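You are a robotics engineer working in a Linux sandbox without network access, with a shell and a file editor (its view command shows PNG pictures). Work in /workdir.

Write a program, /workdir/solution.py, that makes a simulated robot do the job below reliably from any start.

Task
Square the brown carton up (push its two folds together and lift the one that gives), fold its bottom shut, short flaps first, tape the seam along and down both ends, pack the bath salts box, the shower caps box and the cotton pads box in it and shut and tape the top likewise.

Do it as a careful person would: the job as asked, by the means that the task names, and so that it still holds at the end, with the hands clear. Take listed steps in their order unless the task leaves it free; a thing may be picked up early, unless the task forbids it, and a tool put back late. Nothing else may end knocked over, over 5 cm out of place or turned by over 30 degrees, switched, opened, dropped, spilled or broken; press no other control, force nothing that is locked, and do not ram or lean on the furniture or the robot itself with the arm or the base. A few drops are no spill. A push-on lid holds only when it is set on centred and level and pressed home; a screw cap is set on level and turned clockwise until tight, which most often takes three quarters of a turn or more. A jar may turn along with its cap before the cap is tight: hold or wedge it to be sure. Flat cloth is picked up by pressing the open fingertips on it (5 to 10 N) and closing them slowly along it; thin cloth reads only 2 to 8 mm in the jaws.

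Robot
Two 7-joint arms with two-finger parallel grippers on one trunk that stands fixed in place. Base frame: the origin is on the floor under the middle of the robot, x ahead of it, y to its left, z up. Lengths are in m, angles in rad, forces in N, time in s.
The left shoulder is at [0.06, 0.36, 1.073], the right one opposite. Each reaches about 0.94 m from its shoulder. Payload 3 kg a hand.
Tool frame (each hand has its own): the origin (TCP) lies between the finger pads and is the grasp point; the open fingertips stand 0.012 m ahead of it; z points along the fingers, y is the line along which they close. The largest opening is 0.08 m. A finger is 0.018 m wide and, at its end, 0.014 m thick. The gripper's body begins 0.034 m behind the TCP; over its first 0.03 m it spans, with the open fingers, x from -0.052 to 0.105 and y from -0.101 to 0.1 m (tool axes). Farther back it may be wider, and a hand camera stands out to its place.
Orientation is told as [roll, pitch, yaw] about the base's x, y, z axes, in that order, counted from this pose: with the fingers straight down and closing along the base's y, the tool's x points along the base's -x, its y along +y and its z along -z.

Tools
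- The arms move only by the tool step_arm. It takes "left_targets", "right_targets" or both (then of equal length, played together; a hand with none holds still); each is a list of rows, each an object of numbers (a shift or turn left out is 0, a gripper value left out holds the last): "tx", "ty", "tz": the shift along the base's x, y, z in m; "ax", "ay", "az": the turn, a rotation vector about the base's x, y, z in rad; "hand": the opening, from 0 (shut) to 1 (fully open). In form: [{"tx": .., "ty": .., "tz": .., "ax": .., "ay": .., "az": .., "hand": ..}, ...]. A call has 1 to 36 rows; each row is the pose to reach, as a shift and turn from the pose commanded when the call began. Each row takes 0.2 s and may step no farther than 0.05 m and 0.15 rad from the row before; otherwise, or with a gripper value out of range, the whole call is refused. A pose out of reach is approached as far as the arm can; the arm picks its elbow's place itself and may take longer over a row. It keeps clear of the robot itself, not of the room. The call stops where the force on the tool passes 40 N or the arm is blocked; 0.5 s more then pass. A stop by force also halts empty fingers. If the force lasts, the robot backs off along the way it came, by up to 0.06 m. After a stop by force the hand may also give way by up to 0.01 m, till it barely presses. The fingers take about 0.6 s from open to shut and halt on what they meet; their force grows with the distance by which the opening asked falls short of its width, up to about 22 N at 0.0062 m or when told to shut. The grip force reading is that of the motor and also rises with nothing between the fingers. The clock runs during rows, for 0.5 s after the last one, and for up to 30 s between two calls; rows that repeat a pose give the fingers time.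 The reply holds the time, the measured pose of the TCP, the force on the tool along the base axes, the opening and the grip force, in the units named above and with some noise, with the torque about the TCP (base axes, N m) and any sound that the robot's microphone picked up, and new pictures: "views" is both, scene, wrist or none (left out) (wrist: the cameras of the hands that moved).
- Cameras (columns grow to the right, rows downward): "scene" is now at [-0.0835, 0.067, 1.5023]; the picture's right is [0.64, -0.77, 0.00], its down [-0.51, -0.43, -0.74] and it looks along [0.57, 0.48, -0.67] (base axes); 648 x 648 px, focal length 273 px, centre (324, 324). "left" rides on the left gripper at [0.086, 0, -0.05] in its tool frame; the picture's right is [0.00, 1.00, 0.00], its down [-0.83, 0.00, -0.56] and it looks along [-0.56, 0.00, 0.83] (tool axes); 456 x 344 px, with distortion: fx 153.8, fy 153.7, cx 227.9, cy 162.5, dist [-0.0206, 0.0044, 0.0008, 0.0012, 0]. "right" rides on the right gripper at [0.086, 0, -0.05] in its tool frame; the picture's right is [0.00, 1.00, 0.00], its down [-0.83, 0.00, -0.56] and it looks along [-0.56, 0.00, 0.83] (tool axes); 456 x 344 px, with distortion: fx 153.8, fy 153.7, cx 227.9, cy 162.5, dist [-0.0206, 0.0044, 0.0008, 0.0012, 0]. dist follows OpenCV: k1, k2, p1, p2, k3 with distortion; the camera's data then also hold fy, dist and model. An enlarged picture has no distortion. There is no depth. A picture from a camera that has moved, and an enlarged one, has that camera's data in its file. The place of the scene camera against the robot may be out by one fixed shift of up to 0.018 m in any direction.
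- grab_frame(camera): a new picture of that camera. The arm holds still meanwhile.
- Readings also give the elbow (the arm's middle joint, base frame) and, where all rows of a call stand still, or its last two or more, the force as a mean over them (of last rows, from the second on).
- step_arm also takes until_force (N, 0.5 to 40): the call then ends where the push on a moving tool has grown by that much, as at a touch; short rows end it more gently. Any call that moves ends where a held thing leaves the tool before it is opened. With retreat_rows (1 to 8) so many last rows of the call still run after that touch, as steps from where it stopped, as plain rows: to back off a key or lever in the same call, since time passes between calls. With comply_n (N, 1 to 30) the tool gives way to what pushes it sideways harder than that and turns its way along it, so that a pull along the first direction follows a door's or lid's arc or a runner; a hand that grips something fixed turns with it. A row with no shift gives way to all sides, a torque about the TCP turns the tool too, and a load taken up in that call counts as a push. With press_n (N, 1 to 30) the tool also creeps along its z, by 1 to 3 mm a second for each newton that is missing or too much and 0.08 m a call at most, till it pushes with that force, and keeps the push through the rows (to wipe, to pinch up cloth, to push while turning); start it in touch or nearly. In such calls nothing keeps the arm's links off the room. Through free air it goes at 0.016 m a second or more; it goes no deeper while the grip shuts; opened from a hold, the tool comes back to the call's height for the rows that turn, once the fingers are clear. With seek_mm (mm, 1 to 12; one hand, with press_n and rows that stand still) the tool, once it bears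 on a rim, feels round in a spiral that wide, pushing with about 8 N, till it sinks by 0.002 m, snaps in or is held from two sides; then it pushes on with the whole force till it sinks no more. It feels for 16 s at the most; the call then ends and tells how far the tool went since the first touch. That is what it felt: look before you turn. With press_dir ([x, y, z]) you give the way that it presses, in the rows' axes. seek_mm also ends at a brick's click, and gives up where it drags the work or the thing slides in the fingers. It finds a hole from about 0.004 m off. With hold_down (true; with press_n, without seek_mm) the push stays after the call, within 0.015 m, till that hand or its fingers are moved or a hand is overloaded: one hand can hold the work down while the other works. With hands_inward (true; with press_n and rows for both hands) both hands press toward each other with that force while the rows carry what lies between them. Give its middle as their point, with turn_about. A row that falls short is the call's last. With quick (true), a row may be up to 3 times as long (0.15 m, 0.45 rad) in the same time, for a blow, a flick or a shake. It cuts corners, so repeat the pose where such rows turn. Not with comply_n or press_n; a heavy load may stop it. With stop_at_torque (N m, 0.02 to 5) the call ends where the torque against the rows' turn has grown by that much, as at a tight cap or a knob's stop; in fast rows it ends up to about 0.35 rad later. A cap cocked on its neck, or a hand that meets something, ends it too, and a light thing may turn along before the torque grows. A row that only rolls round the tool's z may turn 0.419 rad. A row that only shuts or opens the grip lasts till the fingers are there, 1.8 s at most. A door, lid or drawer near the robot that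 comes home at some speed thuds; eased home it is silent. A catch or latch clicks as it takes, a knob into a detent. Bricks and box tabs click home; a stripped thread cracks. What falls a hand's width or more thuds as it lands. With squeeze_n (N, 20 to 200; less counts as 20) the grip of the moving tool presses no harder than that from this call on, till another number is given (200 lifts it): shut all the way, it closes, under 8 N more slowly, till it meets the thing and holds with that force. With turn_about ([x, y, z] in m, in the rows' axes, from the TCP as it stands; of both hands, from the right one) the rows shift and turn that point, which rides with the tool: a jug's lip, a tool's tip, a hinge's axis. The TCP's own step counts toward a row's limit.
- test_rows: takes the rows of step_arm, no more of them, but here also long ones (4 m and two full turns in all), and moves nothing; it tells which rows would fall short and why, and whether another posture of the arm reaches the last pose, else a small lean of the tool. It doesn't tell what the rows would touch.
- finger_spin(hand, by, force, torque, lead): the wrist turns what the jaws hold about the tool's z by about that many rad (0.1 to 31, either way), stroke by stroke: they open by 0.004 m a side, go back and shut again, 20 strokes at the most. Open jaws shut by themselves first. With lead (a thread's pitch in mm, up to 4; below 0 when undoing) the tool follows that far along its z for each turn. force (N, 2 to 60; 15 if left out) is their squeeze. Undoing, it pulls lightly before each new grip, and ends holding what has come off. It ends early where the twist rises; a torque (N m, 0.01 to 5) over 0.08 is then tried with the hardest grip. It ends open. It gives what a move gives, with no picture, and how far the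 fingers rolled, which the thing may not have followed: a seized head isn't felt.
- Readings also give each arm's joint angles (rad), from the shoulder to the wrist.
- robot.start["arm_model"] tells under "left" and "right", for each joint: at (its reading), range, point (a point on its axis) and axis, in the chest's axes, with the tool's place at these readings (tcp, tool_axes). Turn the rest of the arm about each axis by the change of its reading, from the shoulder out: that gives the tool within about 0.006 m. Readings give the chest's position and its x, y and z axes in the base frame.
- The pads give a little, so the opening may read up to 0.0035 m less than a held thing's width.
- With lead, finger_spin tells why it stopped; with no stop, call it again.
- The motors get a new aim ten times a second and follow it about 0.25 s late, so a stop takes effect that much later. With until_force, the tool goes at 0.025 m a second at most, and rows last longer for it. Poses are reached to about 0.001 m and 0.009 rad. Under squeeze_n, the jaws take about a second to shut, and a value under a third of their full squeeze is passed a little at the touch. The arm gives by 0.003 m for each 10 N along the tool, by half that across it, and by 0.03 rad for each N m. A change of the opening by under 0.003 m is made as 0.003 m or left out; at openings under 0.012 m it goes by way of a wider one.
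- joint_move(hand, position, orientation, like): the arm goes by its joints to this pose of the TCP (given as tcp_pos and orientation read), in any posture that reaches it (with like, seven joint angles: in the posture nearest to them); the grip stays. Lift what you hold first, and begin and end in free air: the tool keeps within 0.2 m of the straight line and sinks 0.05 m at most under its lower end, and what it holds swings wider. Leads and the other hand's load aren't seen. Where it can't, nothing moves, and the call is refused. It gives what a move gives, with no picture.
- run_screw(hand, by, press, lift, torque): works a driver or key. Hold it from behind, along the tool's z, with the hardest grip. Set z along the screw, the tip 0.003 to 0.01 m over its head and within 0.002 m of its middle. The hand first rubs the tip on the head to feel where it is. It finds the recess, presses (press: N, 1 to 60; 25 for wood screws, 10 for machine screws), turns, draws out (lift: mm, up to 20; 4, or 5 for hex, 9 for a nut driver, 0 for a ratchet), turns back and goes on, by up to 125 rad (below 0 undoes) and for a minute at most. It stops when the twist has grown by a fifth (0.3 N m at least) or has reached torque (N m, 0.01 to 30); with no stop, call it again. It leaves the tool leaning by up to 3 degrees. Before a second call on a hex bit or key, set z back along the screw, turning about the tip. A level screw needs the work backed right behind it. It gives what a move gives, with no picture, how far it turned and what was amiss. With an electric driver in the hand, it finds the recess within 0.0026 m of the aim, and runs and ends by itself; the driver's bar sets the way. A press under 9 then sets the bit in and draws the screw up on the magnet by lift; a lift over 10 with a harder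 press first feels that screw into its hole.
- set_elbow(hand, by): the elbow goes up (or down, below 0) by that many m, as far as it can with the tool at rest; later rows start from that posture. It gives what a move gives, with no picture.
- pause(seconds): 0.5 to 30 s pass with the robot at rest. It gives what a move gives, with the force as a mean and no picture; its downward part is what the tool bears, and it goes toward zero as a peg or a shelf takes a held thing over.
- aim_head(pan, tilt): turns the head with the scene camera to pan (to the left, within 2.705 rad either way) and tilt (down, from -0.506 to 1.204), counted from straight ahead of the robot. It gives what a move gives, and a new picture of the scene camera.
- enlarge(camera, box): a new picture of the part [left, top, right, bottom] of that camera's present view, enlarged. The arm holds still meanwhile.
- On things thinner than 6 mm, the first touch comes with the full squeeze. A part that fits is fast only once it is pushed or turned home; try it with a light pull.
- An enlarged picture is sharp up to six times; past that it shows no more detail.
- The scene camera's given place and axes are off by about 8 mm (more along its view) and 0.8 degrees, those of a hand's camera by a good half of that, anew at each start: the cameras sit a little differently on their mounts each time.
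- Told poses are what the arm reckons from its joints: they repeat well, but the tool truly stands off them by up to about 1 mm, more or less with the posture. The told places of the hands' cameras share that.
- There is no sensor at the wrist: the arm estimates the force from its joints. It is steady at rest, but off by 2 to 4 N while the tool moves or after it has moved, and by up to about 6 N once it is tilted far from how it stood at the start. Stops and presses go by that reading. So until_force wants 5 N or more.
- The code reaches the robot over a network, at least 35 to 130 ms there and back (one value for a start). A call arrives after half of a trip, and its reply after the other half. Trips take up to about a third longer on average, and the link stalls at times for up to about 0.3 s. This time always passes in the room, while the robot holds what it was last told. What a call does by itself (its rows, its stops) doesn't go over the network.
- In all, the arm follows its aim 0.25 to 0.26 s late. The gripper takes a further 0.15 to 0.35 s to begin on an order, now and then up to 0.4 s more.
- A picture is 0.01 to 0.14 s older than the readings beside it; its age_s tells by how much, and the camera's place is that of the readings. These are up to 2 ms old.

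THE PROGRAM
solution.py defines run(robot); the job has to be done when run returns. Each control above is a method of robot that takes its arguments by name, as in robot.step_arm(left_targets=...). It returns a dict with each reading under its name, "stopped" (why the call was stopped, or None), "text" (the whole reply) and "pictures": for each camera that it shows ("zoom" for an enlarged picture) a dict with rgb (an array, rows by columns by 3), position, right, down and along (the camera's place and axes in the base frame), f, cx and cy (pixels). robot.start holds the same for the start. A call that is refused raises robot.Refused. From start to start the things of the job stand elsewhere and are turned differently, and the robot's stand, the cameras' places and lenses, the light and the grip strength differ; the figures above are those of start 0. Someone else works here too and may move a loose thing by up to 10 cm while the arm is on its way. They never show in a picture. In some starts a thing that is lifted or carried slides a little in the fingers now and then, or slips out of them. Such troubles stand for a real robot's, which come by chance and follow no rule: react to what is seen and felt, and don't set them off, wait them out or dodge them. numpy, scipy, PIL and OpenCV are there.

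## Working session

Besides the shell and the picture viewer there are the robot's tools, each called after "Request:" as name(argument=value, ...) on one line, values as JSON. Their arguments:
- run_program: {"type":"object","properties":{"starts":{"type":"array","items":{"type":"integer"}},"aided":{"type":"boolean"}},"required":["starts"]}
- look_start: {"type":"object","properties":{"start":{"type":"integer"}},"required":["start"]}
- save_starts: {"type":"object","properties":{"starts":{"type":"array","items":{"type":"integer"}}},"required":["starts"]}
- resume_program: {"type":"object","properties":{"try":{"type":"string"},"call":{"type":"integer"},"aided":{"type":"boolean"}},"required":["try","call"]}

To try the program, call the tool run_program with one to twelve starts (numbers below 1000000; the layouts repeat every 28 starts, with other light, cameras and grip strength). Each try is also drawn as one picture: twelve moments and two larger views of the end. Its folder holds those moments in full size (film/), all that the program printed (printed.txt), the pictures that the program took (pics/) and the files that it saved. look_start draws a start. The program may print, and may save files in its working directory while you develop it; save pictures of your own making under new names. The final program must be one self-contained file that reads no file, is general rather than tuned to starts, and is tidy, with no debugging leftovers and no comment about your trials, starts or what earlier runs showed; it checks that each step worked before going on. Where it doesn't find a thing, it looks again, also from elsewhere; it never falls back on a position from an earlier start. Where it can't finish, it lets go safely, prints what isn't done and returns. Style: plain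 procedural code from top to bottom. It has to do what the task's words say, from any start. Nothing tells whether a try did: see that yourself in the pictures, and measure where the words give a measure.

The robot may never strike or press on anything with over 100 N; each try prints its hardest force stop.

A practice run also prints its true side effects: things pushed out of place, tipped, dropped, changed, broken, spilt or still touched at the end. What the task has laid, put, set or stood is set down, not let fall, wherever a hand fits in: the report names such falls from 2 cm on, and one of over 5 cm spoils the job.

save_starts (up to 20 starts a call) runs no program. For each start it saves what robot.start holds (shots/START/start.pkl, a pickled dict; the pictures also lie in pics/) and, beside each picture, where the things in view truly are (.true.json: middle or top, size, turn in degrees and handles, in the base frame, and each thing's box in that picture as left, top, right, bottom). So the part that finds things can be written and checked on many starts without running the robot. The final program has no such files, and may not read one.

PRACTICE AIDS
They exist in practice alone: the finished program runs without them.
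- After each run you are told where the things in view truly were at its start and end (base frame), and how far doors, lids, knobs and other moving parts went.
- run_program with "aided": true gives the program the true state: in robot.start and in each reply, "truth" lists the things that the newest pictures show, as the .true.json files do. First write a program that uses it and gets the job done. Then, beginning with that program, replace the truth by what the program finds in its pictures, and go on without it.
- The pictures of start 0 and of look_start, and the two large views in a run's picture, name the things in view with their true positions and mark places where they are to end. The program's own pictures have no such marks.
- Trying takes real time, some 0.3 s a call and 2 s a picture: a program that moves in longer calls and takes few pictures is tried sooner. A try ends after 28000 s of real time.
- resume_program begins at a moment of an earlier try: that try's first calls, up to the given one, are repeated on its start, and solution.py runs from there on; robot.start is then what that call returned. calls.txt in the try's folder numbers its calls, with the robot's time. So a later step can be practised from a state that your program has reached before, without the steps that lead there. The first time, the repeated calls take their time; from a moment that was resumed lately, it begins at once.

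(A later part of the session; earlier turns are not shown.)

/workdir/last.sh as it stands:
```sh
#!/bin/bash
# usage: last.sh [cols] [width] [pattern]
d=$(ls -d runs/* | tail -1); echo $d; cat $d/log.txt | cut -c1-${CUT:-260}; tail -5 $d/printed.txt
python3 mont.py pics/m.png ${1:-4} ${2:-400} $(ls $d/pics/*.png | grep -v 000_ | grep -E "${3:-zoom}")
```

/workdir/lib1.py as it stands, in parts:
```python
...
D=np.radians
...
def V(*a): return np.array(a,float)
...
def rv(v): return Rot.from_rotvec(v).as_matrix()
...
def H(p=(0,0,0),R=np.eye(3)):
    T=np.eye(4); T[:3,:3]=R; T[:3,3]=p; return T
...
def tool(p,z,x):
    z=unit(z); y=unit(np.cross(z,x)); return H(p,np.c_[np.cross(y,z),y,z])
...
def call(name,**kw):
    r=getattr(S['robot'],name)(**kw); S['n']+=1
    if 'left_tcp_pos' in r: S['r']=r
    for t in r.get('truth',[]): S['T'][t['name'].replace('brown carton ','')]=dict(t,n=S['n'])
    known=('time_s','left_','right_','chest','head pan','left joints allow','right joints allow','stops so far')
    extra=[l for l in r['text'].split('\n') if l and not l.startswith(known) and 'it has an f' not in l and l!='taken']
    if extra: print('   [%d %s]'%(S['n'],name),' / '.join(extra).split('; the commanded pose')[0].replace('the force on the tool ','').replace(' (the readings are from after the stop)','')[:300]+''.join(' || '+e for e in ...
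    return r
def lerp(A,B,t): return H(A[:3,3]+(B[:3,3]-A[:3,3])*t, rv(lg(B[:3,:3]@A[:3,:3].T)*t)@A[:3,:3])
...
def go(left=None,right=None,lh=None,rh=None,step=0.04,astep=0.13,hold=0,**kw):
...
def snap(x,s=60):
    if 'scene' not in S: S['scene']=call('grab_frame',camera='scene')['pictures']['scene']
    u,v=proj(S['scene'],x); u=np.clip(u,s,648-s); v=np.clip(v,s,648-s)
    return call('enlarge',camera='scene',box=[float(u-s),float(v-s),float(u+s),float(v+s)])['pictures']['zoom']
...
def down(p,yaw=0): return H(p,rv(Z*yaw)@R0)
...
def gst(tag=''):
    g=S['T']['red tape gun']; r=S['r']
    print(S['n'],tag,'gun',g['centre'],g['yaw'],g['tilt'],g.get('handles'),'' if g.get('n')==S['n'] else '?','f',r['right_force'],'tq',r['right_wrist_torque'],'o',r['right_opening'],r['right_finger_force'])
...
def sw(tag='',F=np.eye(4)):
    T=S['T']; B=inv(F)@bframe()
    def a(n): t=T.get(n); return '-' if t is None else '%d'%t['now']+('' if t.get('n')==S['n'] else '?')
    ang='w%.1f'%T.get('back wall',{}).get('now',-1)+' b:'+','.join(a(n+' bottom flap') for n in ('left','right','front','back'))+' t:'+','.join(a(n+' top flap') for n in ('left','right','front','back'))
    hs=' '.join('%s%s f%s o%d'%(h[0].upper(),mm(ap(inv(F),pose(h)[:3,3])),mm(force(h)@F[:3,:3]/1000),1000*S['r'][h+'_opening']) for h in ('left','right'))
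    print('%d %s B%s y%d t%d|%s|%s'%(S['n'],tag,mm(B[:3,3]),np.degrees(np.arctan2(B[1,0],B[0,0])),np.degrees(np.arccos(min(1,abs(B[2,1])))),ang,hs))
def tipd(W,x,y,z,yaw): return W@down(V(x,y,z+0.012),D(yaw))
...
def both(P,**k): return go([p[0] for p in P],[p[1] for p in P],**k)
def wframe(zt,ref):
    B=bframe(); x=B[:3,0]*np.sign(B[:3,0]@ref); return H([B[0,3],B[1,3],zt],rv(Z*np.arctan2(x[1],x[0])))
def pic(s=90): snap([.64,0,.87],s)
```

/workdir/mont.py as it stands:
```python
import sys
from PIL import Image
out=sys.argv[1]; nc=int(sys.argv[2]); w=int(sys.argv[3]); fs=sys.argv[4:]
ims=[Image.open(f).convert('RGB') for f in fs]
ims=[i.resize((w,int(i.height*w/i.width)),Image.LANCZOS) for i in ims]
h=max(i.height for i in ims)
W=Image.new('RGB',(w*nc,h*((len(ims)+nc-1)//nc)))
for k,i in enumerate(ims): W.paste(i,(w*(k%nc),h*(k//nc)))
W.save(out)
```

Request:
resume_program(try="013_start14", call=48, aided=true)

```text
start 14: the program ran to its end; ended at 121 s after 25 calls; force stops 0; side effects: none; picture: runs/018_start14/film.png
truly, at the start (base frame, m): brown carton middle [0.659, -0.011, 0.733], turned -91.0 degrees; bath salts box middle [0.495, 0.181, 0.756], turned -110.0 degrees; brown carton inside top [0.617, -0.01, 0.805], turned -91.0 degrees; shower caps box middle [0.786, 0.263, 0.747], turned 165.0 degrees; cotton pads box middle [0.651, 0.192, 0.758], turned 157.0 degrees; brown carton back bottom flap middle [0.574, -0.15, 0.742], turned to 0.0 degrees (shut 90.0, open 0.0); brown carton back wall middle [0.658, -0.151, 0.742], turned to 178.0 degrees (shut 90.0, open 0.0); brown carton back top flap middle [0.741, -0.152, 0.742], turned to 0.0 degrees (shut 90.0, open 0.0); brown carton front bottom flap middle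 [0.575, -0.01, 0.733], turned to 0.0 degrees (shut 90.0, open 0.0); brown carton left bottom flap middle [0.579, 0.025, 0.739], turned to 0.0 degrees (shut 90.0, open 0.0); brown carton left wall middle [0.659, 0.024, 0.739], turned to 2.0 degrees (shut 90.0, open 0.0); brown carton front top flap middle [0.743, -0.012, 0.733], turned to 0.0 degrees (shut 90.0, open 0.0); brown carton left top flap middle [0.739, 0.024, 0.739], turned to 0.0 degrees (shut 90.0, open 0.0); red tape gun middle [0.761, -0.449, 0.76], turned 25.0 degrees
truly, at the end (base frame, m): brown carton middle [0.55, 0.0, 0.85], turned -89.0 degrees; bath salts box middle [0.498, 0.521, 0.756], turned 180.0 degrees; brown carton inside top [0.621, 0.002, 0.892], turned -89.0 degrees; shower caps box middle [0.699, 0.52, 0.747], turned -180.0 degrees; cotton pads box middle [0.601, 0.52, 0.758], turned -180.0 degrees; brown carton left bottom flap middle [0.619, 0.072, 0.904], turned to 75.4 degrees (shut 90.0, open 0.0); brown carton right bottom flap middle [0.624, -0.072, 0.903], turned to 76.4 degrees (shut 90.0, open 0.0); brown carton left wall middle [0.619, 0.107, 0.85], turned to 88.4 degrees (shut 90.0, open 0.0); brown carton right wall middle [0.624, -0.107, 0.85], turned to 88.4 degrees (shut 90.0, open 0.0); brown carton back bottom flap middle [0.693, 0.0, 0.934], turned to 0.1 degrees (shut 90.0, open 0.0); brown carton front bottom flap middle [0.55, 0.0, 0.934], turned to 0.2 degrees (shut 90.0, open 0.0); brown carton back wall middle [0.693, 0.0, 0.85], turned to 91.6 degrees (shut 90.0, open 0.0); brown carton left top flap middle [0.619, 0.107, 0.77], turned to 0.0 degrees (shut 90.0, open 0.0); brown carton right top flap middle [0.624, -0.107, 0.77], turned to -0.0 degrees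 (shut 90.0, open 0.0); brown carton back top flap middle [0.693, 0.0, 0.767], turned to 0.7 degrees (shut 90.0, open 0.0); brown carton front top flap middle [0.55, 0.0, 0.767], turned to 0.6 degrees (shut 90.0, open 0.0)
truly, parts that move: brown carton back bottom flap turns from 90 (shut) to 0 (open) degrees: 0 at the start, 0 to 0.1 on the way, 0.1 at the end; brown carton back wall turns from 90 (shut) to 0 (open) degrees: 178 at the start, 90 to 178 on the way, 91.6 at the end; brown carton back top flap turns from 90 (shut) to 0 (open) degrees: 0 at the start, -0.4 to 0.7 on the way, 0.7 at the end; brown carton front bottom flap turns from 90 (shut) to 0 (open) degrees: 0 at the start, 0 to 0.2 on the way, 0.2 at the end; brown carton left bottom flap turns from 90 (shut) to 0 (open) degrees: 0 at the start, 0 to 145.8 on the way, 75.4 at the end; brown carton left wall turns from 90 (shut) to 0 (open) degrees: 2 at the start, 2 to 90 on the way, 88.4 at the end; brown carton front top flap turns from 90 (shut) to 0 (open) degrees: 0 at the start, 0 to 1.1 on the way, 0.6 at the end; brown carton left top flap turns from 90 (shut) to 0 (open) degrees: 0 at the start, 0 to 0 on the way, 0 at the end
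```

```bash
cd /workdir && ./last.sh
```

```text
runs/018_start14
3 at B(661,-16,804) y-90 t90|w96.4 b:0,0,0,0 t:0,0,-,0|L(661,135,838) f(-2,1,1) o35 R(661,-168,838) f(5,-3,0) o35
4 clamp B(662,-16,805) y-90 t90|w90.4 b:0,0,0,0 t:0,0,-,0|L(662,104,839) f(-3,13,4) o35 R(662,-137,839) f(3,-15,0) o35
6 turned B(622,0,863) y-90 t0|w90.0 b:0,0,0,0 t:0,0,-,0|L(656,120,864) f(-3,11,0) o35 R(655,-120,864) f(3,-13,-2) o35
8 down B(622,0,850) y-90 t0|w90.1 b:0,0,0,0 t:0,0,0,0|L(656,121,850) f(-2,14,4) o35 R(656,-120,852) f(4,-14,3) o35
9 free B(621,0,850) y-90 t0|w90.4 b:0,0,0,0 t:0,0,0,0|L(654,212,850) f(-2,0,1) o35 R(654,-212,850) f(5,-1,-1) o35
10 ready B(0,0,119) y-180 t0|w90.4 b:0,0,0,0 t:0,0,0,0|L(180,0,225) f(0,0,1) o79 R(-179,0,226) f(-1,-3,0) o80
12 fold B(0,0,119) y-179 t0|w90.8 b:12,12,0,0 t:0,0,0,0|L(151,0,225) f(3,2,0) o78 R(-151,0,225) f(-6,-2,1) o79
13 fold B(0,0,120) y-179 t0|w90.8 b:39,39,0,0 t:0,0,0,0|L(127,-1,219) f(4,1,-1) o78 R(-126,1,219) f(-6,-1,-1) o78
14 fold B(0,0,119) y-179 t0|w90.9 b:63,62,0,0 t:0,0,0,0|L(120,-1,198) f(-2,2,6) o80 R(-120,0,198) f(1,-2,5) o80
15 fold B(0,0,119) y-179 t0|w90.9 b:86,85,0,0 t:0,0,0,0|L(119,0,180) f(-4,1,5) o80 R(-119,-1,180) f(4,-1,6) o80
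17 z2 B(0,0,119) y-179 t0|w90.9 b:86,85,0,0 t:0,0,0,0|L(119,0,180) f(-4,1,5) o80 R(-119,-1,180) f(4,0,6) o80
18 rest B(0,0,119) y-179 t0|w91.1 b:44,44,0,0 t:0,0,0,0|L(122,0,265) f(0,1,0) o79 R(-122,0,265) f(-1,-2,0) o80
19 z-10 B(0,0,119) y-179 t0|w91.1 b:110,111,0,0 t:0,0,1,0|L(121,-1,168) f(-1,0,6) o79 R(-121,0,168) f(2,1,5) o80
20 rest B(-1,0,119) y-179 t0|w91.1 b:55,56,0,0 t:0,0,1,0|L(122,0,265) f(0,1,0) o79 R(-122,0,265) f(1,-1,-1) o80
21 z-22 B(0,0,119) y-179 t0|w91.2 b:133,132,0,0 t:0,0,0,0|L(121,-1,154) f(-2,0,5) o80 R(-121,0,155) f(1,-1,5) o80
22 rest B(0,0,119) y-178 t0|w91.2 b:68,67,0,0 t:0,0,0,0|L(122,0,266) f(0,2,-1) o79 R(-122,1,265) f(0,-3,0) o80
23 z-35 B(1,0,119) y-179 t0|w91.2 b:145,147,0,0 t:0,0,0,0|L(122,0,141) f(-3,0,3) o80 R(-121,0,141) f(1,-1,3) o80
24 rest B(0,0,119) y-178 t0|w91.6 b:75,76,0,0 t:0,0,0,0|L(122,-1,265) f(-1,1,1) o79 R(-122,1,265) f(0,-2,1) o80
```

View /workdir/pics/m.png

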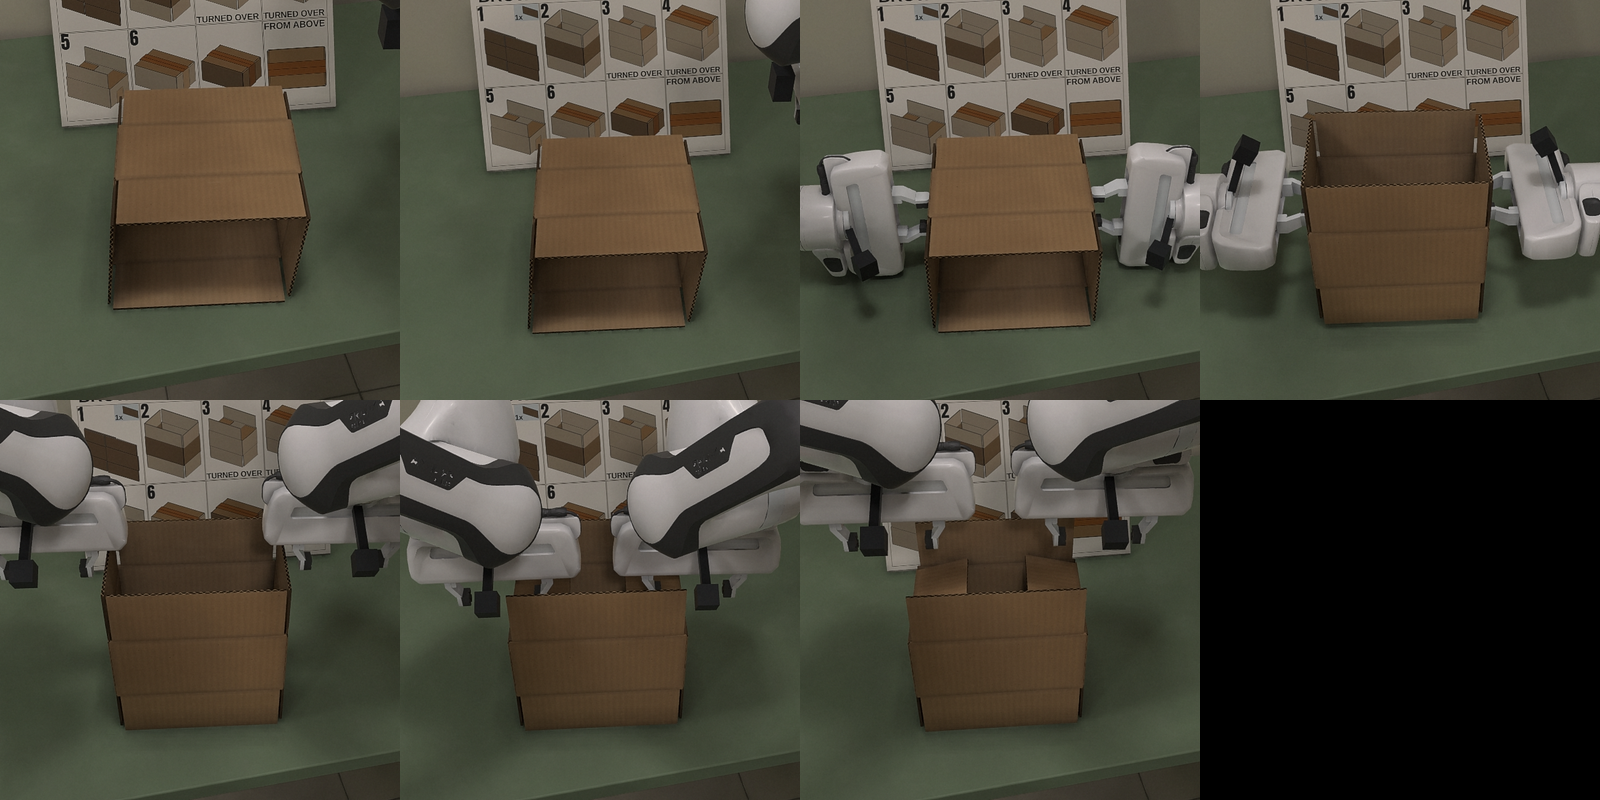

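```bash
cd /workdir && cp solution.py exp_tip.py
tail -8 runs/018_start14/calls.txt | cut -c1-100
cat >> lib1.py <<'E'
def longpose(W,Hl,th,r,lean,x=0):
    out=[]
    for s in (1,-1):
        d=V(0,-s*np.sin(D(th)),np.cos(D(th))); n=V(0,s*np.cos(D(th)),np.sin(D(th)))
        T=tool([0,0,0],[0,-s*np.sin(D(lean)),-np.cos(D(lean))],Y*s)
        T[:3,3]=V(x,s*.072,Hl)+d*r+n*(.002+.009*abs(n@T[:3,0]))
        out.append(W@T@H(-Z*.012))
    return out
def turn90(zt,Hl,to):
    W=wframe(zt,-Y)
    g=down(V(0,.072,Hl+.055),0)
    go([H(Z*.08)@W@g,W@g],down([.5,-.33,1.1]),lh=.5); go(lh=0)
    W2=H([to[0],to[1],zt])
    go([lerp(W,W2,t)@g for t in np.linspace(0,1,7)[1:]],astep=.1,hold=1); sw('turned')
    go(lh=.5); go(H(Z*.08)@W2@g)
def longfold(W,Hl):
    both([[H([0,s*.08,.08])@T for s,T in zip((1,-1),longpose(W,Hl,0,.045,15))],longpose(W,Hl,-20,.048,15)],lh=1,rh=1); sw('ready',W); pic()
    for th in (10,20,30,45,60,75,90,96):
        both([longpose(W,Hl,th,np.interp(th,[30,80],[.045,.032]),np.interp(th,[0,60],[15,30]))],step=.01,hold=1); sw('th%d'%th,W)
        if th in (30,96): pic()
    both([[H([0,s*.04,.1])@T for s,T in zip((1,-1),longpose(W,Hl,90,.032,30))]],step=.02); sw('rest',W); pic()
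E
cat lib1.py > solution.py; cat >> solution.py <<'E'
def main():
    zt=.731; Hl=.167; pic()
    turn90(zt,Hl,(.62,0))
    longfold(wframe(zt,X),Hl)
E
```

```text
66 105.1 s step_arm
67 107.8 s step_arm
68 109.8 s step_arm
69 113.0 s step_arm
70 115.1 s step_arm
71 118.5 s step_arm
72 120.9 s step_arm
73 120.9 s enlarge
```

Request:
resume_program(try="018_start14", call=68, aided=true)

```text
start 14: the program ran to its end; ended at 129 s after 13 calls; force stops 1, the hardest at 44 N; side effects: supply carton back bottom is still touched; supply carton front bottom is still touched; picture: runs/019_start14/film.png
truly, at the start (base frame, m): brown carton middle [0.659, -0.011, 0.733], turned -91.0 degrees; bath salts box middle [0.495, 0.181, 0.756], turned -110.0 degrees; brown carton inside top [0.617, -0.01, 0.805], turned -91.0 degrees; shower caps box middle [0.786, 0.263, 0.747], turned 165.0 degrees; cotton pads box middle [0.651, 0.192, 0.758], turned 157.0 degrees; brown carton back bottom flap middle [0.574, -0.15, 0.742], turned to 0.0 degrees (shut 90.0, open 0.0); brown carton back wall middle [0.658, -0.151, 0.742], turned to 178.0 degrees (shut 90.0, open 0.0); brown carton back top flap middle [0.741, -0.152, 0.742], turned to 0.0 degrees (shut 90.0, open 0.0); brown carton front bottom flap middle [0.575, -0.01, 0.733], turned to 0.0 degrees (shut 90.0, open 0.0); brown carton left bottom flap middle [0.579, 0.025, 0.739], turned to 0.0 degrees (shut 90.0, open 0.0); brown carton left wall middle [0.659, 0.024, 0.739], turned to 2.0 degrees (shut 90.0, open 0.0); brown carton front top flap middle [0.743, -0.012, 0.733], turned to 0.0 degrees (shut 90.0, open 0.0); brown carton left top flap middle [0.739, 0.024, 0.739], turned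 to 0.0 degrees (shut 90.0, open 0.0); red tape gun middle [0.761, -0.449, 0.76], turned 25.0 degrees
truly, at the end (base frame, m): brown carton middle [0.615, -0.072, 0.85], turned 0.0 degrees; bath salts box middle [0.498, 0.521, 0.756], turned 180.0 degrees; brown carton inside top [0.615, -0.001, 0.892], turned 0.0 degrees; shower caps box middle [0.699, 0.52, 0.747], turned -180.0 degrees; cotton pads box middle [0.601, 0.52, 0.758], turned -180.0 degrees; brown carton front bottom flap middle [0.615, -0.069, 0.934], turned to 5.0 degrees (shut 90.0, open 0.0); brown carton back bottom flap middle [0.615, 0.068, 0.934], turned to 5.0 degrees (shut 90.0, open 0.0); brown carton back wall middle [0.615, 0.071, 0.85], turned to 90.1 degrees (shut 90.0, open 0.0); brown carton right bottom flap middle [0.692, -0.001, 0.915], turned to 56.0 degrees (shut 90.0, open 0.0); brown carton left bottom flap middle [0.537, -0.001, 0.915], turned to 55.9 degrees (shut 90.0, open 0.0); brown carton right wall middle [0.722, -0.001, 0.85], turned to 89.9 degrees (shut 90.0, open 0.0); brown carton left wall middle [0.508, 0.0, 0.85], turned to 89.9 degrees (shut 90.0, open 0.0); brown carton front top flap middle [0.615, -0.072, 0.767], turned to 1.0 degrees (shut 90.0, open 0.0); brown carton back top flap middle [0.615, 0.071, 0.767], turned to 0.2 degrees (shut 90.0, open 0.0); brown carton right top flap middle [0.722, -0.001, 0.77], turned to -0.0 degrees (shut 90.0, open 0.0); brown carton left top flap middle [0.508, 0.0, 0.77], turned to 0.0 degrees (shut 90.0, open 0.0)
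truly, parts that move: brown carton back bottom flap turns from 90 (shut) to 0 (open) degrees: 0 at the start, -0.1 to 5.1 on the way, 5 at the end; brown carton back wall turns from 90 (shut) to 0 (open) degrees: 178 at the start, 90 to 178 on the way, 90.1 at the end; brown carton back top flap turns from 90 (shut) to 0 (open) degrees: 0 at the start, -0.4 to 0.5 on the way, 0.2 at the end; brown carton front bottom flap turns from 90 (shut) to 0 (open) degrees: 0 at the start, 0 to 5.1 on the way, 5 at the end; brown carton left bottom flap turns from 90 (shut) to 0 (open) degrees: 0 at the start, 0 to 110.7 on the way, 55.9 at the end; brown carton left wall turns from 90 (shut) to 0 (open) degrees: 2 at the start, 2 to 90 on the way, 89.9 at the end; brown carton front top flap turns from 90 (shut) to 0 (open) degrees: 0 at the start, 0 to 1.1 on the way, 1 at the end; brown carton left top flap turns from 90 (shut) to 0 (open) degrees: 0 at the start, 0 to 0 on the way, 0 at the end
```

```bash
cd /workdir && ./last.sh
```

```text
runs/019_start14
5 turned B(617,0,850) y0 t0|w93.2 b:55,55,0,0 t:0,0,1,0|L(621,72,953) f(0,0,-1) o3 R(500,-330,1100) f(1,1,0) o80
8 ready B(0,0,119) y0 t0|w93.2 b:55,55,0,0 t:0,0,1,0|L(1,102,219) f(-1,0,0) o80 R(0,-102,220) f(2,0,0) o80
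10 th10 B(-3,-1,119) y0 t0|w90.1 b:55,56,5,5 t:0,0,0,0|L(2,81,225) f(-1,8,1) o80 R(1,-81,224) f(2,-7,0) o80
11 th20 B(-3,-1,119) y0 t0|w90.1 b:55,56,5,5 t:0,0,1,0|L(4,81,225) f(-1,27,2) o80 R(3,-81,225) f(2,-26,2) o80
   [12 step_arm] stopped in row 2 (left hand): passed its limit at 44 N
HALT stopped in row 2 (left hand): the force on the tool passed its limit at 44 N (the readings are from after the stop); the commanded pose is now the mea
12 halt B(615,-1,850) y0 t0|w90.1 b:55,56,5,5 t:0,0,1,0|L(625,82,954) f(-1,3,0) o80 R(624,-82,954) f(0,-3,-1) o80
[-0.297, 0.422, 0.737, 2.016, 0.103, 0.665, -1.278] [0.412, 0.323, -0.012, 1.997, 0.524, 0.74, -1.546]
```

View /workdir/pics/m.png

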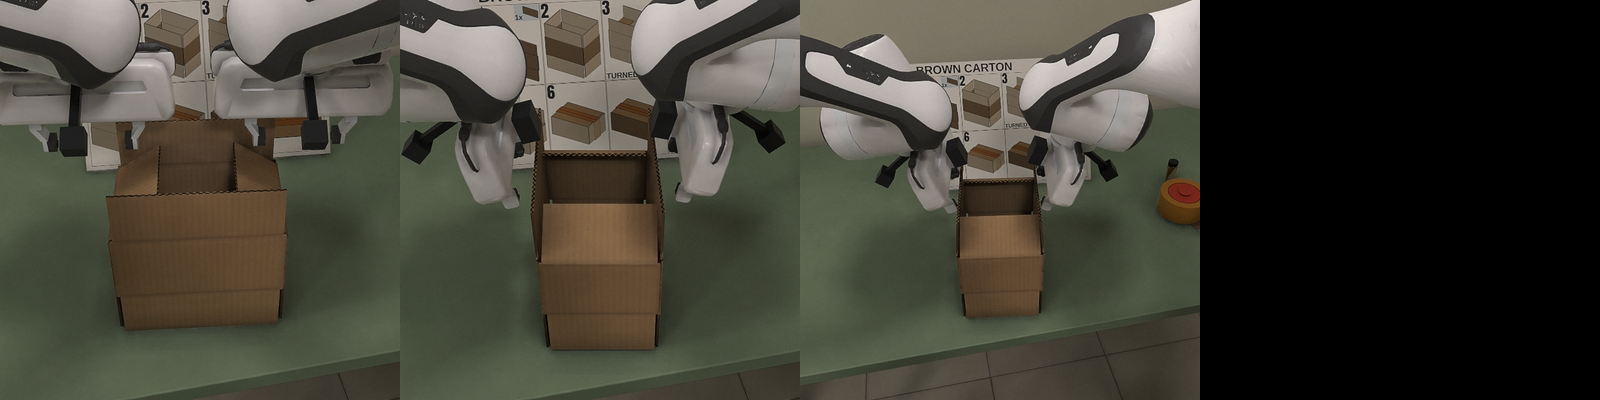

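```bash
cd /workdir
cat >> lib1.py <<'E'
def lp(W,Hl,th,l0=20,l1=45): return longpose(W,Hl,th,np.interp(th,[30,80],[.045,.034]),np.interp(th,[0,50],[l0,l1]))
def closelong(W,Hl):
    Hs=Hl-.004
    go([tipd(W,0,.035,Hs+.12,-90),tipd(W,0,.035,Hs+.055,-90)],[H([0,-.08,.08])@lp(W,Hl,0)[1],lp(W,Hl,-20)[1]],lh=1,rh=1); sw('over',W)
    go(tipd(W,0,.035,Hs-.002,-90),step=.012); sw('held',W); pic()
    for th in (20,45,70,96):
        go(None,[lp(W,Hl,th-12)[1],lp(W,Hl,th)[1]],step=.012); sw('R%d'%th,W)
        if th in (45,96): pic()
    go([tipd(W,0,.035,Hs+.1,-90),H([0,.03,.06])@lp(W,Hl,-20)[0],lp(W,Hl,-20)[0]]); sw('Lout',W)
    for th in (20,45,70,96):
        go([lp(W,Hl,th-12)[0],lp(W,Hl,th)[0]],step=.012); sw('L%d'%th,W)
    pic()
    both([[H([0,s*.06,.1])@T for s,T in zip((1,-1),lp(W,Hl,90))]],step=.02); sw('rest',W); pic()
E
cat lib1.py > solution.py; cat >> solution.py <<'E'
def main():
    zt=.731; Hl=.167; Hs=.163; pic()
    W=wframe(zt,Y)
    def two(x,z): return tipd(W,x,0,Hs+z,-90),tipd(W,-x,0,Hs+z,-90)
    for k in range(3):
        both([two(.122,-.01)],step=.02,hold=1)
        if k==1: call('pause',seconds=20)
        sw('press',W)
        both([two(.122,.09)],step=.02,hold=2); sw('rest',W)
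    turn90(zt,Hl,(.62,0))
    closelong(wframe(zt,X),Hl)
E
```

```text
(no output)
```

Request:
resume_program(try="018_start14", call=68, aided=true)

```text
start 14: the program ran to its end; ended at 167 s after 25 calls; force stops 1, the hardest at 81 N; side effects: supply carton back bottom is still touched; supply carton front bottom is still touched; picture: runs/020_start14/film.png
truly, at the start (base frame, m): brown carton middle [0.659, -0.011, 0.733], turned -91.0 degrees; bath salts box middle [0.495, 0.181, 0.756], turned -110.0 degrees; brown carton inside top [0.617, -0.01, 0.805], turned -91.0 degrees; shower caps box middle [0.786, 0.263, 0.747], turned 165.0 degrees; cotton pads box middle [0.651, 0.192, 0.758], turned 157.0 degrees; brown carton back bottom flap middle [0.574, -0.15, 0.742], turned to 0.0 degrees (shut 90.0, open 0.0); brown carton back wall middle [0.658, -0.151, 0.742], turned to 178.0 degrees (shut 90.0, open 0.0); brown carton back top flap middle [0.741, -0.152, 0.742], turned to 0.0 degrees (shut 90.0, open 0.0); brown carton front bottom flap middle [0.575, -0.01, 0.733], turned to 0.0 degrees (shut 90.0, open 0.0); brown carton left bottom flap middle [0.579, 0.025, 0.739], turned to 0.0 degrees (shut 90.0, open 0.0); brown carton left wall middle [0.659, 0.024, 0.739], turned to 2.0 degrees (shut 90.0, open 0.0); brown carton front top flap middle [0.743, -0.012, 0.733], turned to 0.0 degrees (shut 90.0, open 0.0); brown carton left top flap middle [0.739, 0.024, 0.739], turned to 0.0 degrees (shut 90.0, open 0.0); red tape gun middle [0.761, -0.449, 0.76], turned 25.0 degrees
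truly, at the end (base frame, m): brown carton middle [0.617, -0.03, 0.85], turned 0.0 degrees; bath salts box middle [0.498, 0.521, 0.756], turned 180.0 degrees; brown carton inside top [0.618, 0.042, 0.892], turned 0.0 degrees; shower caps box middle [0.699, 0.52, 0.747], turned -180.0 degrees; cotton pads box middle [0.601, 0.52, 0.758], turned -180.0 degrees; brown carton front bottom flap middle [0.617, -0.029, 0.934], turned to 1.4 degrees (shut 90.0, open 0.0); brown carton back bottom flap middle [0.621, 0.111, 0.934], turned to 4.6 degrees (shut 90.0, open 0.0); brown carton left bottom flap middle [0.545, 0.041, 0.908], turned to 67.9 degrees (shut 90.0, open 0.0); brown carton right bottom flap middle [0.693, 0.042, 0.908], turned to 68.6 degrees (shut 90.0, open 0.0); brown carton back wall middle [0.621, 0.113, 0.85], turned to 91.3 degrees (shut 90.0, open 0.0); brown carton front top flap middle [0.617, -0.029, 0.767], turned to 1.3 degrees (shut 90.0, open 0.0); brown carton left wall middle [0.512, 0.042, 0.85], turned to 88.7 degrees (shut 90.0, open 0.0); brown carton right wall middle [0.726, 0.042, 0.85], turned to 88.7 degrees (shut 90.0, open 0.0); brown carton left top flap middle [0.512, 0.042, 0.77], turned to 0.0 degrees (shut 90.0, open 0.0); brown carton right top flap middle [0.726, 0.041, 0.77], turned to -0.0 degrees (shut 90.0, open 0.0); brown carton back top flap middle [0.621, 0.113, 0.767], turned to 1.1 degrees (shut 90.0, open 0.0)
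truly, parts that move: brown carton back bottom flap turns from 90 (shut) to 0 (open) degrees: 0 at the start, 0 to 4.6 on the way, 4.6 at the end; brown carton back wall turns from 90 (shut) to 0 (open) degrees: 178 at the start, 90.9 to 178 on the way, 91.3 at the end; brown carton back top flap turns from 90 (shut) to 0 (open) degrees: 0 at the start, -0.1 to 13.2 on the way, 1.1 at the end; brown carton front bottom flap turns from 90 (shut) to 0 (open) degrees: 0 at the start, 0 to 9 on the way, 1.4 at the end; brown carton left bottom flap turns from 90 (shut) to 0 (open) degrees: 0 at the start, 0 to 113.8 on the way, 67.9 at the end; brown carton left wall turns from 90 (shut) to 0 (open) degrees: 2 at the start, 2 to 89.1 on the way, 88.7 at the end; brown carton front top flap turns from 90 (shut) to 0 (open) degrees: 0 at the start, 0 to 1.4 on the way, 1.3 at the end; brown carton left top flap turns from 90 (shut) to 0 (open) degrees: 0 at the start, 0 to 0 on the way, 0 at the end
```

```bash
cd /workdir && ./last.sh
```

```text
runs/020_start14
3 press B(0,0,119) y-180 t0|w91.2 b:112,113,0,0 t:0,0,0,0|L(121,-1,167) f(-2,-1,6) o79 R(-122,-1,167) f(-1,0,6) o80
4 rest B(0,0,119) y-180 t0|w91.4 b:58,58,0,0 t:0,0,1,0|L(121,-1,265) f(1,-1,1) o79 R(-123,0,265) f(-1,-1,0) o80
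6 press B(0,0,119) y-180 t0|w91.4 b:113,114,0,0 t:0,0,0,0|L(121,-1,167) f(-1,1,6) o79 R(-122,-1,167) f(2,-1,5) o80
7 rest B(0,0,119) y-180 t0|w91.5 b:67,68,0,0 t:0,0,1,0|L(122,0,265) f(0,0,0) o79 R(-123,0,265) f(0,0,0) o80
8 press B(0,-1,119) y-180 t0|w91.7 b:113,114,0,0 t:0,0,1,0|L(121,-1,166) f(1,0,3) o79 R(-122,0,167) f(-1,0,5) o80
9 rest B(0,0,119) y-180 t0|w91.8 b:67,68,0,0 t:0,0,1,0|L(122,-1,266) f(-1,1,0) o79 R(-123,0,265) f(0,-3,0) o80
12 turned B(618,0,850) y0 t0|w92.9 b:67,68,0,0 t:0,0,0,0|L(620,72,953) f(-1,2,1) o3 R(500,-330,1100) f(1,1,-1) o80
15 over B(0,0,119) y0 t0|w92.9 b:67,68,0,0 t:0,0,0,0|L(0,35,230) f(0,-1,0) o80 R(0,-103,218) f(2,-1,-2) o80
16 held B(0,-1,119) y0 t0|w92.8 b:95,94,0,0 t:0,0,0,0|L(1,35,174) f(1,-1,4) o80 R(0,-103,218) f(1,0,-1) o80
18 R20 B(0,4,121) y0 t1|w92.8 b:96,95,9,0 t:0,0,0,0|L(1,36,174) f(0,3,4) o80 R(1,-73,224) f(2,-5,0) o80
19 R45 B(0,20,126) y0 t6|w92.8 b:100,100,7,0 t:0,0,0,5|L(1,37,174) f(1,4,4) o80 R(1,-55,209) f(2,-6,2) o80
21 R70 B(0,27,126) y0 t8|w92.8 b:102,102,3,0 t:0,0,0,7|L(1,37,174) f(1,4,4) o80 R(1,-52,195) f(3,-7,0) o80
22 R96 B(0,32,124) y0 t6|w92.8 b:100,100,1,2 t:0,0,0,13|L(1,36,174) f(0,3,4) o80 R(1,-50,183) f(3,-6,2) o80
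   [24 step_arm] stopped in row 8 (left hand): passed its limit at 81 N
HALT stopped in row 8 (left hand): the force on the tool passed its limit at 81 N (the readings are from after the stop); the commanded pose is now the mea
24 halt B(619,40,850) y0 t0|w90.9 b:67,68,1,4 t:0,0,1,0|L(620,110,982) f(0,1,8) o80 R(619,-48,912) f(4,-1,-2) o80
[-0.49, 0.375, 0.894, 2.046, 0.061, 0.728, -1.264] [0.333, 0.435, 0.061, 1.991, 1.161, 0.763, -2.086]
```

View /workdir/pics/m.png

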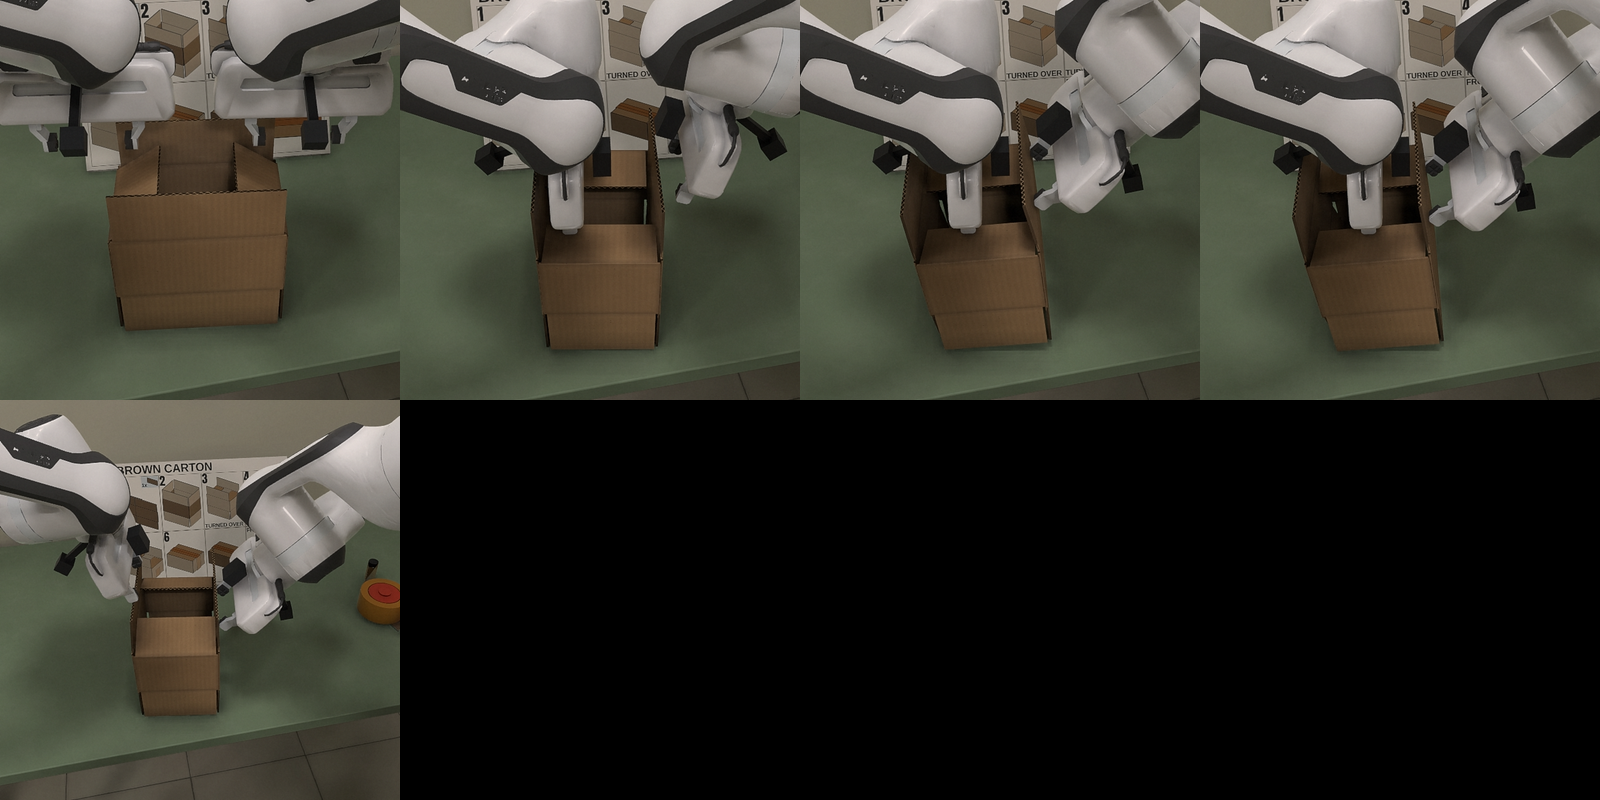

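```bash
cd /workdir
cat lib1.py > solution.py; cat >> solution.py <<'E'
def main():
    zt=.731; Hl=.167; Hs=.163; pic()
    W=wframe(zt,Y)
    def two(x,z): return tipd(W,x,0,Hs+z,-90),tipd(W,-x,0,Hs+z,-90)
    for k in (3,6):
        both([two(.122,-.036)],step=.02,hold=1)
        call('pause',seconds=k)
        sw('press',W)
        both([two(.122,.09)],step=.02,hold=2); sw('rest',W)
    turn90(zt,Hl,(.62,0))
    W=wframe(zt,X)
    both([[H([0,s*.08,.08])@T for s,T in zip((1,-1),lp(W,Hl,0,15,30))],lp(W,Hl,-20,15,30)],lh=1,rh=1); sw('ready',W)
    for th in (20,40,60,96):
        both([lp(W,Hl,th-10,15,30),lp(W,Hl,th,15,30)],step=.01); sw('th%d'%th,W)
    pic(); call('pause',seconds=6)
    both([[H([0,s*.06,.1])@T for s,T in zip((1,-1),lp(W,Hl,90,15,30))]],step=.02); sw('rest',W); pic()
    G=H([.761,-.449,.7607],rv(Z*D(25)))
    g=G@tool([-.035,-.016,-.004],-Z,-X)
    W=wframe(zt,X)
    go(tipd(W,-.07,0,Hl+.08,0),H(Z*.1)@g)
    go(tipd(W,-.07,0,Hl-.005,0),g,step=.012); sw('held',W); pic()
    go(rh=0,squeeze_n=200); gst('grip')
    go(None,H(Z*.03)@g,step=.005,hold=1); gst('lift'); snap([.7,-.3,.85],130)
E
```

```text
(no output)
```

Request:
resume_program(try="018_start14", call=68, aided=true)

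```text
start 14: the program ran to its end; ended at 167 s after 28 calls; force stops 0; side effects: supply carton back bottom is still touched; supply carton front bottom is still touched; tape gun is still touched; picture: runs/021_start14/film.png
truly, at the start (base frame, m): brown carton middle [0.659, -0.011, 0.733], turned -91.0 degrees; bath salts box middle [0.495, 0.181, 0.756], turned -110.0 degrees; brown carton inside top [0.617, -0.01, 0.805], turned -91.0 degrees; shower caps box middle [0.786, 0.263, 0.747], turned 165.0 degrees; cotton pads box middle [0.651, 0.192, 0.758], turned 157.0 degrees; brown carton back bottom flap middle [0.574, -0.15, 0.742], turned to 0.0 degrees (shut 90.0, open 0.0); brown carton back wall middle [0.658, -0.151, 0.742], turned to 178.0 degrees (shut 90.0, open 0.0); brown carton back top flap middle [0.741, -0.152, 0.742], turned to 0.0 degrees (shut 90.0, open 0.0); brown carton front bottom flap middle [0.575, -0.01, 0.733], turned to 0.0 degrees (shut 90.0, open 0.0); brown carton left bottom flap middle [0.579, 0.025, 0.739], turned to 0.0 degrees (shut 90.0, open 0.0); brown carton left wall middle [0.659, 0.024, 0.739], turned to 2.0 degrees (shut 90.0, open 0.0); brown carton front top flap middle [0.743, -0.012, 0.733], turned to 0.0 degrees (shut 90.0, open 0.0); brown carton left top flap middle [0.739, 0.024, 0.739], turned to 0.0 degrees (shut 90.0, open 0.0); red tape gun middle [0.761, -0.449, 0.76], turned 25.0 degrees
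truly, at the end (base frame, m): brown carton middle [0.614, -0.073, 0.85], turned 0.0 degrees; bath salts box middle [0.498, 0.521, 0.756], turned 180.0 degrees; brown carton inside top [0.614, -0.001, 0.892], turned 0.0 degrees; shower caps box middle [0.699, 0.52, 0.747], turned -180.0 degrees; cotton pads box middle [0.601, 0.52, 0.758], turned -180.0 degrees; brown carton left bottom flap middle [0.546, -0.002, 0.895], turned to 89.8 degrees (shut 90.0, open 0.0); red tape gun middle [0.761, -0.449, 0.79], turned 25.0 degrees; brown carton left wall middle [0.511, 0.0, 0.85], turned to 87.3 degrees (shut 90.0, open 0.0); brown carton front bottom flap middle [0.614, -0.037, 0.899], turned to 89.6 degrees (shut 90.0, open 0.0); brown carton back bottom flap middle [0.621, 0.035, 0.898], turned to 90.1 degrees (shut 90.0, open 0.0); brown carton back wall middle [0.621, 0.071, 0.85], turned to 92.7 degrees (shut 90.0, open 0.0); brown carton right bottom flap middle [0.689, 0.0, 0.895], turned to 89.8 degrees (shut 90.0, open 0.0); brown carton left top flap middle [0.511, 0.0, 0.77], turned to 0.0 degrees (shut 90.0, open 0.0); brown carton front top flap middle [0.614, -0.072, 0.767], turned to 1.1 degrees (shut 90.0, open 0.0); brown carton back top flap middle [0.621, 0.07, 0.767], turned to 0.9 degrees (shut 90.0, open 0.0); brown carton right wall middle [0.724, -0.002, 0.85], turned to 87.3 degrees (shut 90.0, open 0.0)
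truly, parts that move: brown carton back bottom flap turns from 90 (shut) to 0 (open) degrees: 0 at the start, -0.1 to 90.1 on the way, 90.1 at the end; brown carton back wall turns from 90 (shut) to 0 (open) degrees: 178 at the start, 91.1 to 178 on the way, 92.7 at the end; brown carton back top flap turns from 90 (shut) to 0 (open) degrees: 0 at the start, 0 to 0.9 on the way, 0.9 at the end; brown carton front bottom flap turns from 90 (shut) to 0 (open) degrees: 0 at the start, 0 to 89.6 on the way, 89.6 at the end; brown carton left bottom flap turns from 90 (shut) to 0 (open) degrees: 0 at the start, 0 to 148 on the way, 89.8 at the end; brown carton left wall turns from 90 (shut) to 0 (open) degrees: 2 at the start, 2 to 88.9 on the way, 87.3 at the end; brown carton front top flap turns from 90 (shut) to 0 (open) degrees: 0 at the start, 0 to 1.1 on the way, 1.1 at the end; brown carton left top flap turns from 90 (shut) to 0 (open) degrees: 0 at the start, 0 to 0 on the way, 0 at the end
```

```bash
cd /workdir && ./last.sh; tail -5 runs/021_start14/calls.txt
```

```text
runs/021_start14
4 press B(0,0,119) y-180 t0|w91.2 b:147,148,0,0 t:0,0,0,0|L(121,-1,139) f(-2,1,5) o80 R(-122,0,140) f(2,0,2) o80
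5 rest B(0,0,119) y-178 t0|w91.2 b:85,85,0,0 t:0,0,0,0|L(122,-1,265) f(-1,1,0) o79 R(-122,0,265) f(-1,-1,1) o80
7 press B(0,0,119) y-178 t0|w91.3 b:148,148,0,0 t:0,0,0,0|L(121,0,139) f(-2,1,2) o80 R(-122,0,140) f(3,-1,2) o80
8 rest B(-1,0,119) y-178 t0|w91.5 b:89,89,0,0 t:0,0,0,0|L(122,0,265) f(0,1,-1) o79 R(-122,1,265) f(0,0,0) o80
11 turned B(618,0,851) y0 t0|w92.8 b:89,89,0,0 t:0,0,0,0|L(620,72,953) f(-2,-1,2) o3 R(500,-330,1100) f(1,0,-1) o80
14 ready B(0,0,119) y0 t0|w92.8 b:89,89,0,0 t:0,0,0,0|L(0,100,217) f(-1,-1,0) o80 R(0,-101,217) f(2,0,-1) o80
15 th20 B(-1,-1,119) y0 t0|w92.8 b:89,89,15,15 t:0,0,0,0|L(2,72,224) f(-1,7,2) o80 R(1,-72,225) f(3,-8,1) o80
16 th40 B(-1,-1,119) y0 t0|w92.8 b:89,89,36,36 t:0,0,0,0|L(2,55,216) f(-4,5,6) o80 R(1,-56,217) f(3,-6,6) o80
17 th60 B(-1,-1,119) y0 t0|w92.8 b:89,89,56,56 t:0,0,0,0|L(1,45,202) f(-1,0,9) o80 R(1,-46,202) f(2,-2,6) o80
18 th96 B(-1,-1,119) y0 t0|w92.8 b:89,89,85,87 t:0,0,0,0|L(1,41,186) f(-2,-2,11) o80 R(1,-42,187) f(4,3,10) o80
21 rest B(-1,-1,119) y0 t0|w92.7 b:89,89,50,51 t:0,0,1,0|L(0,105,283) f(0,0,0) o80 R(0,-105,283) f(3,-2,-1) o80
24 held B(0,0,119) y0 t0|w92.7 b:89,89,89,90 t:0,0?,1,0|L(-69,-2,182) f(-2,1,16) o78 R(123,-477,26) f(0,0,1) o80
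26 grip gun [0.761, -0.449, 0.76] 25.0 0 [[0.684, -0.504, 0.76]]  f [0.4, 1.5, 3.1] tq [0.15, 0.0, 0.18] o 0.0218 23.1
27 lift gun [0.761, -0.449, 0.79] 25.0 0 [[0.683, -0.504, 0.79]]  f [1.2, 0.2, -5.1] tq [-0.11, 0.41, -0.13] o 0.0218 23.3
92 163.3 s step_arm
93 163.4 s enlarge
94 164.8 s step_arm
95 166.7 s step_arm
96 166.8 s enlarge
```

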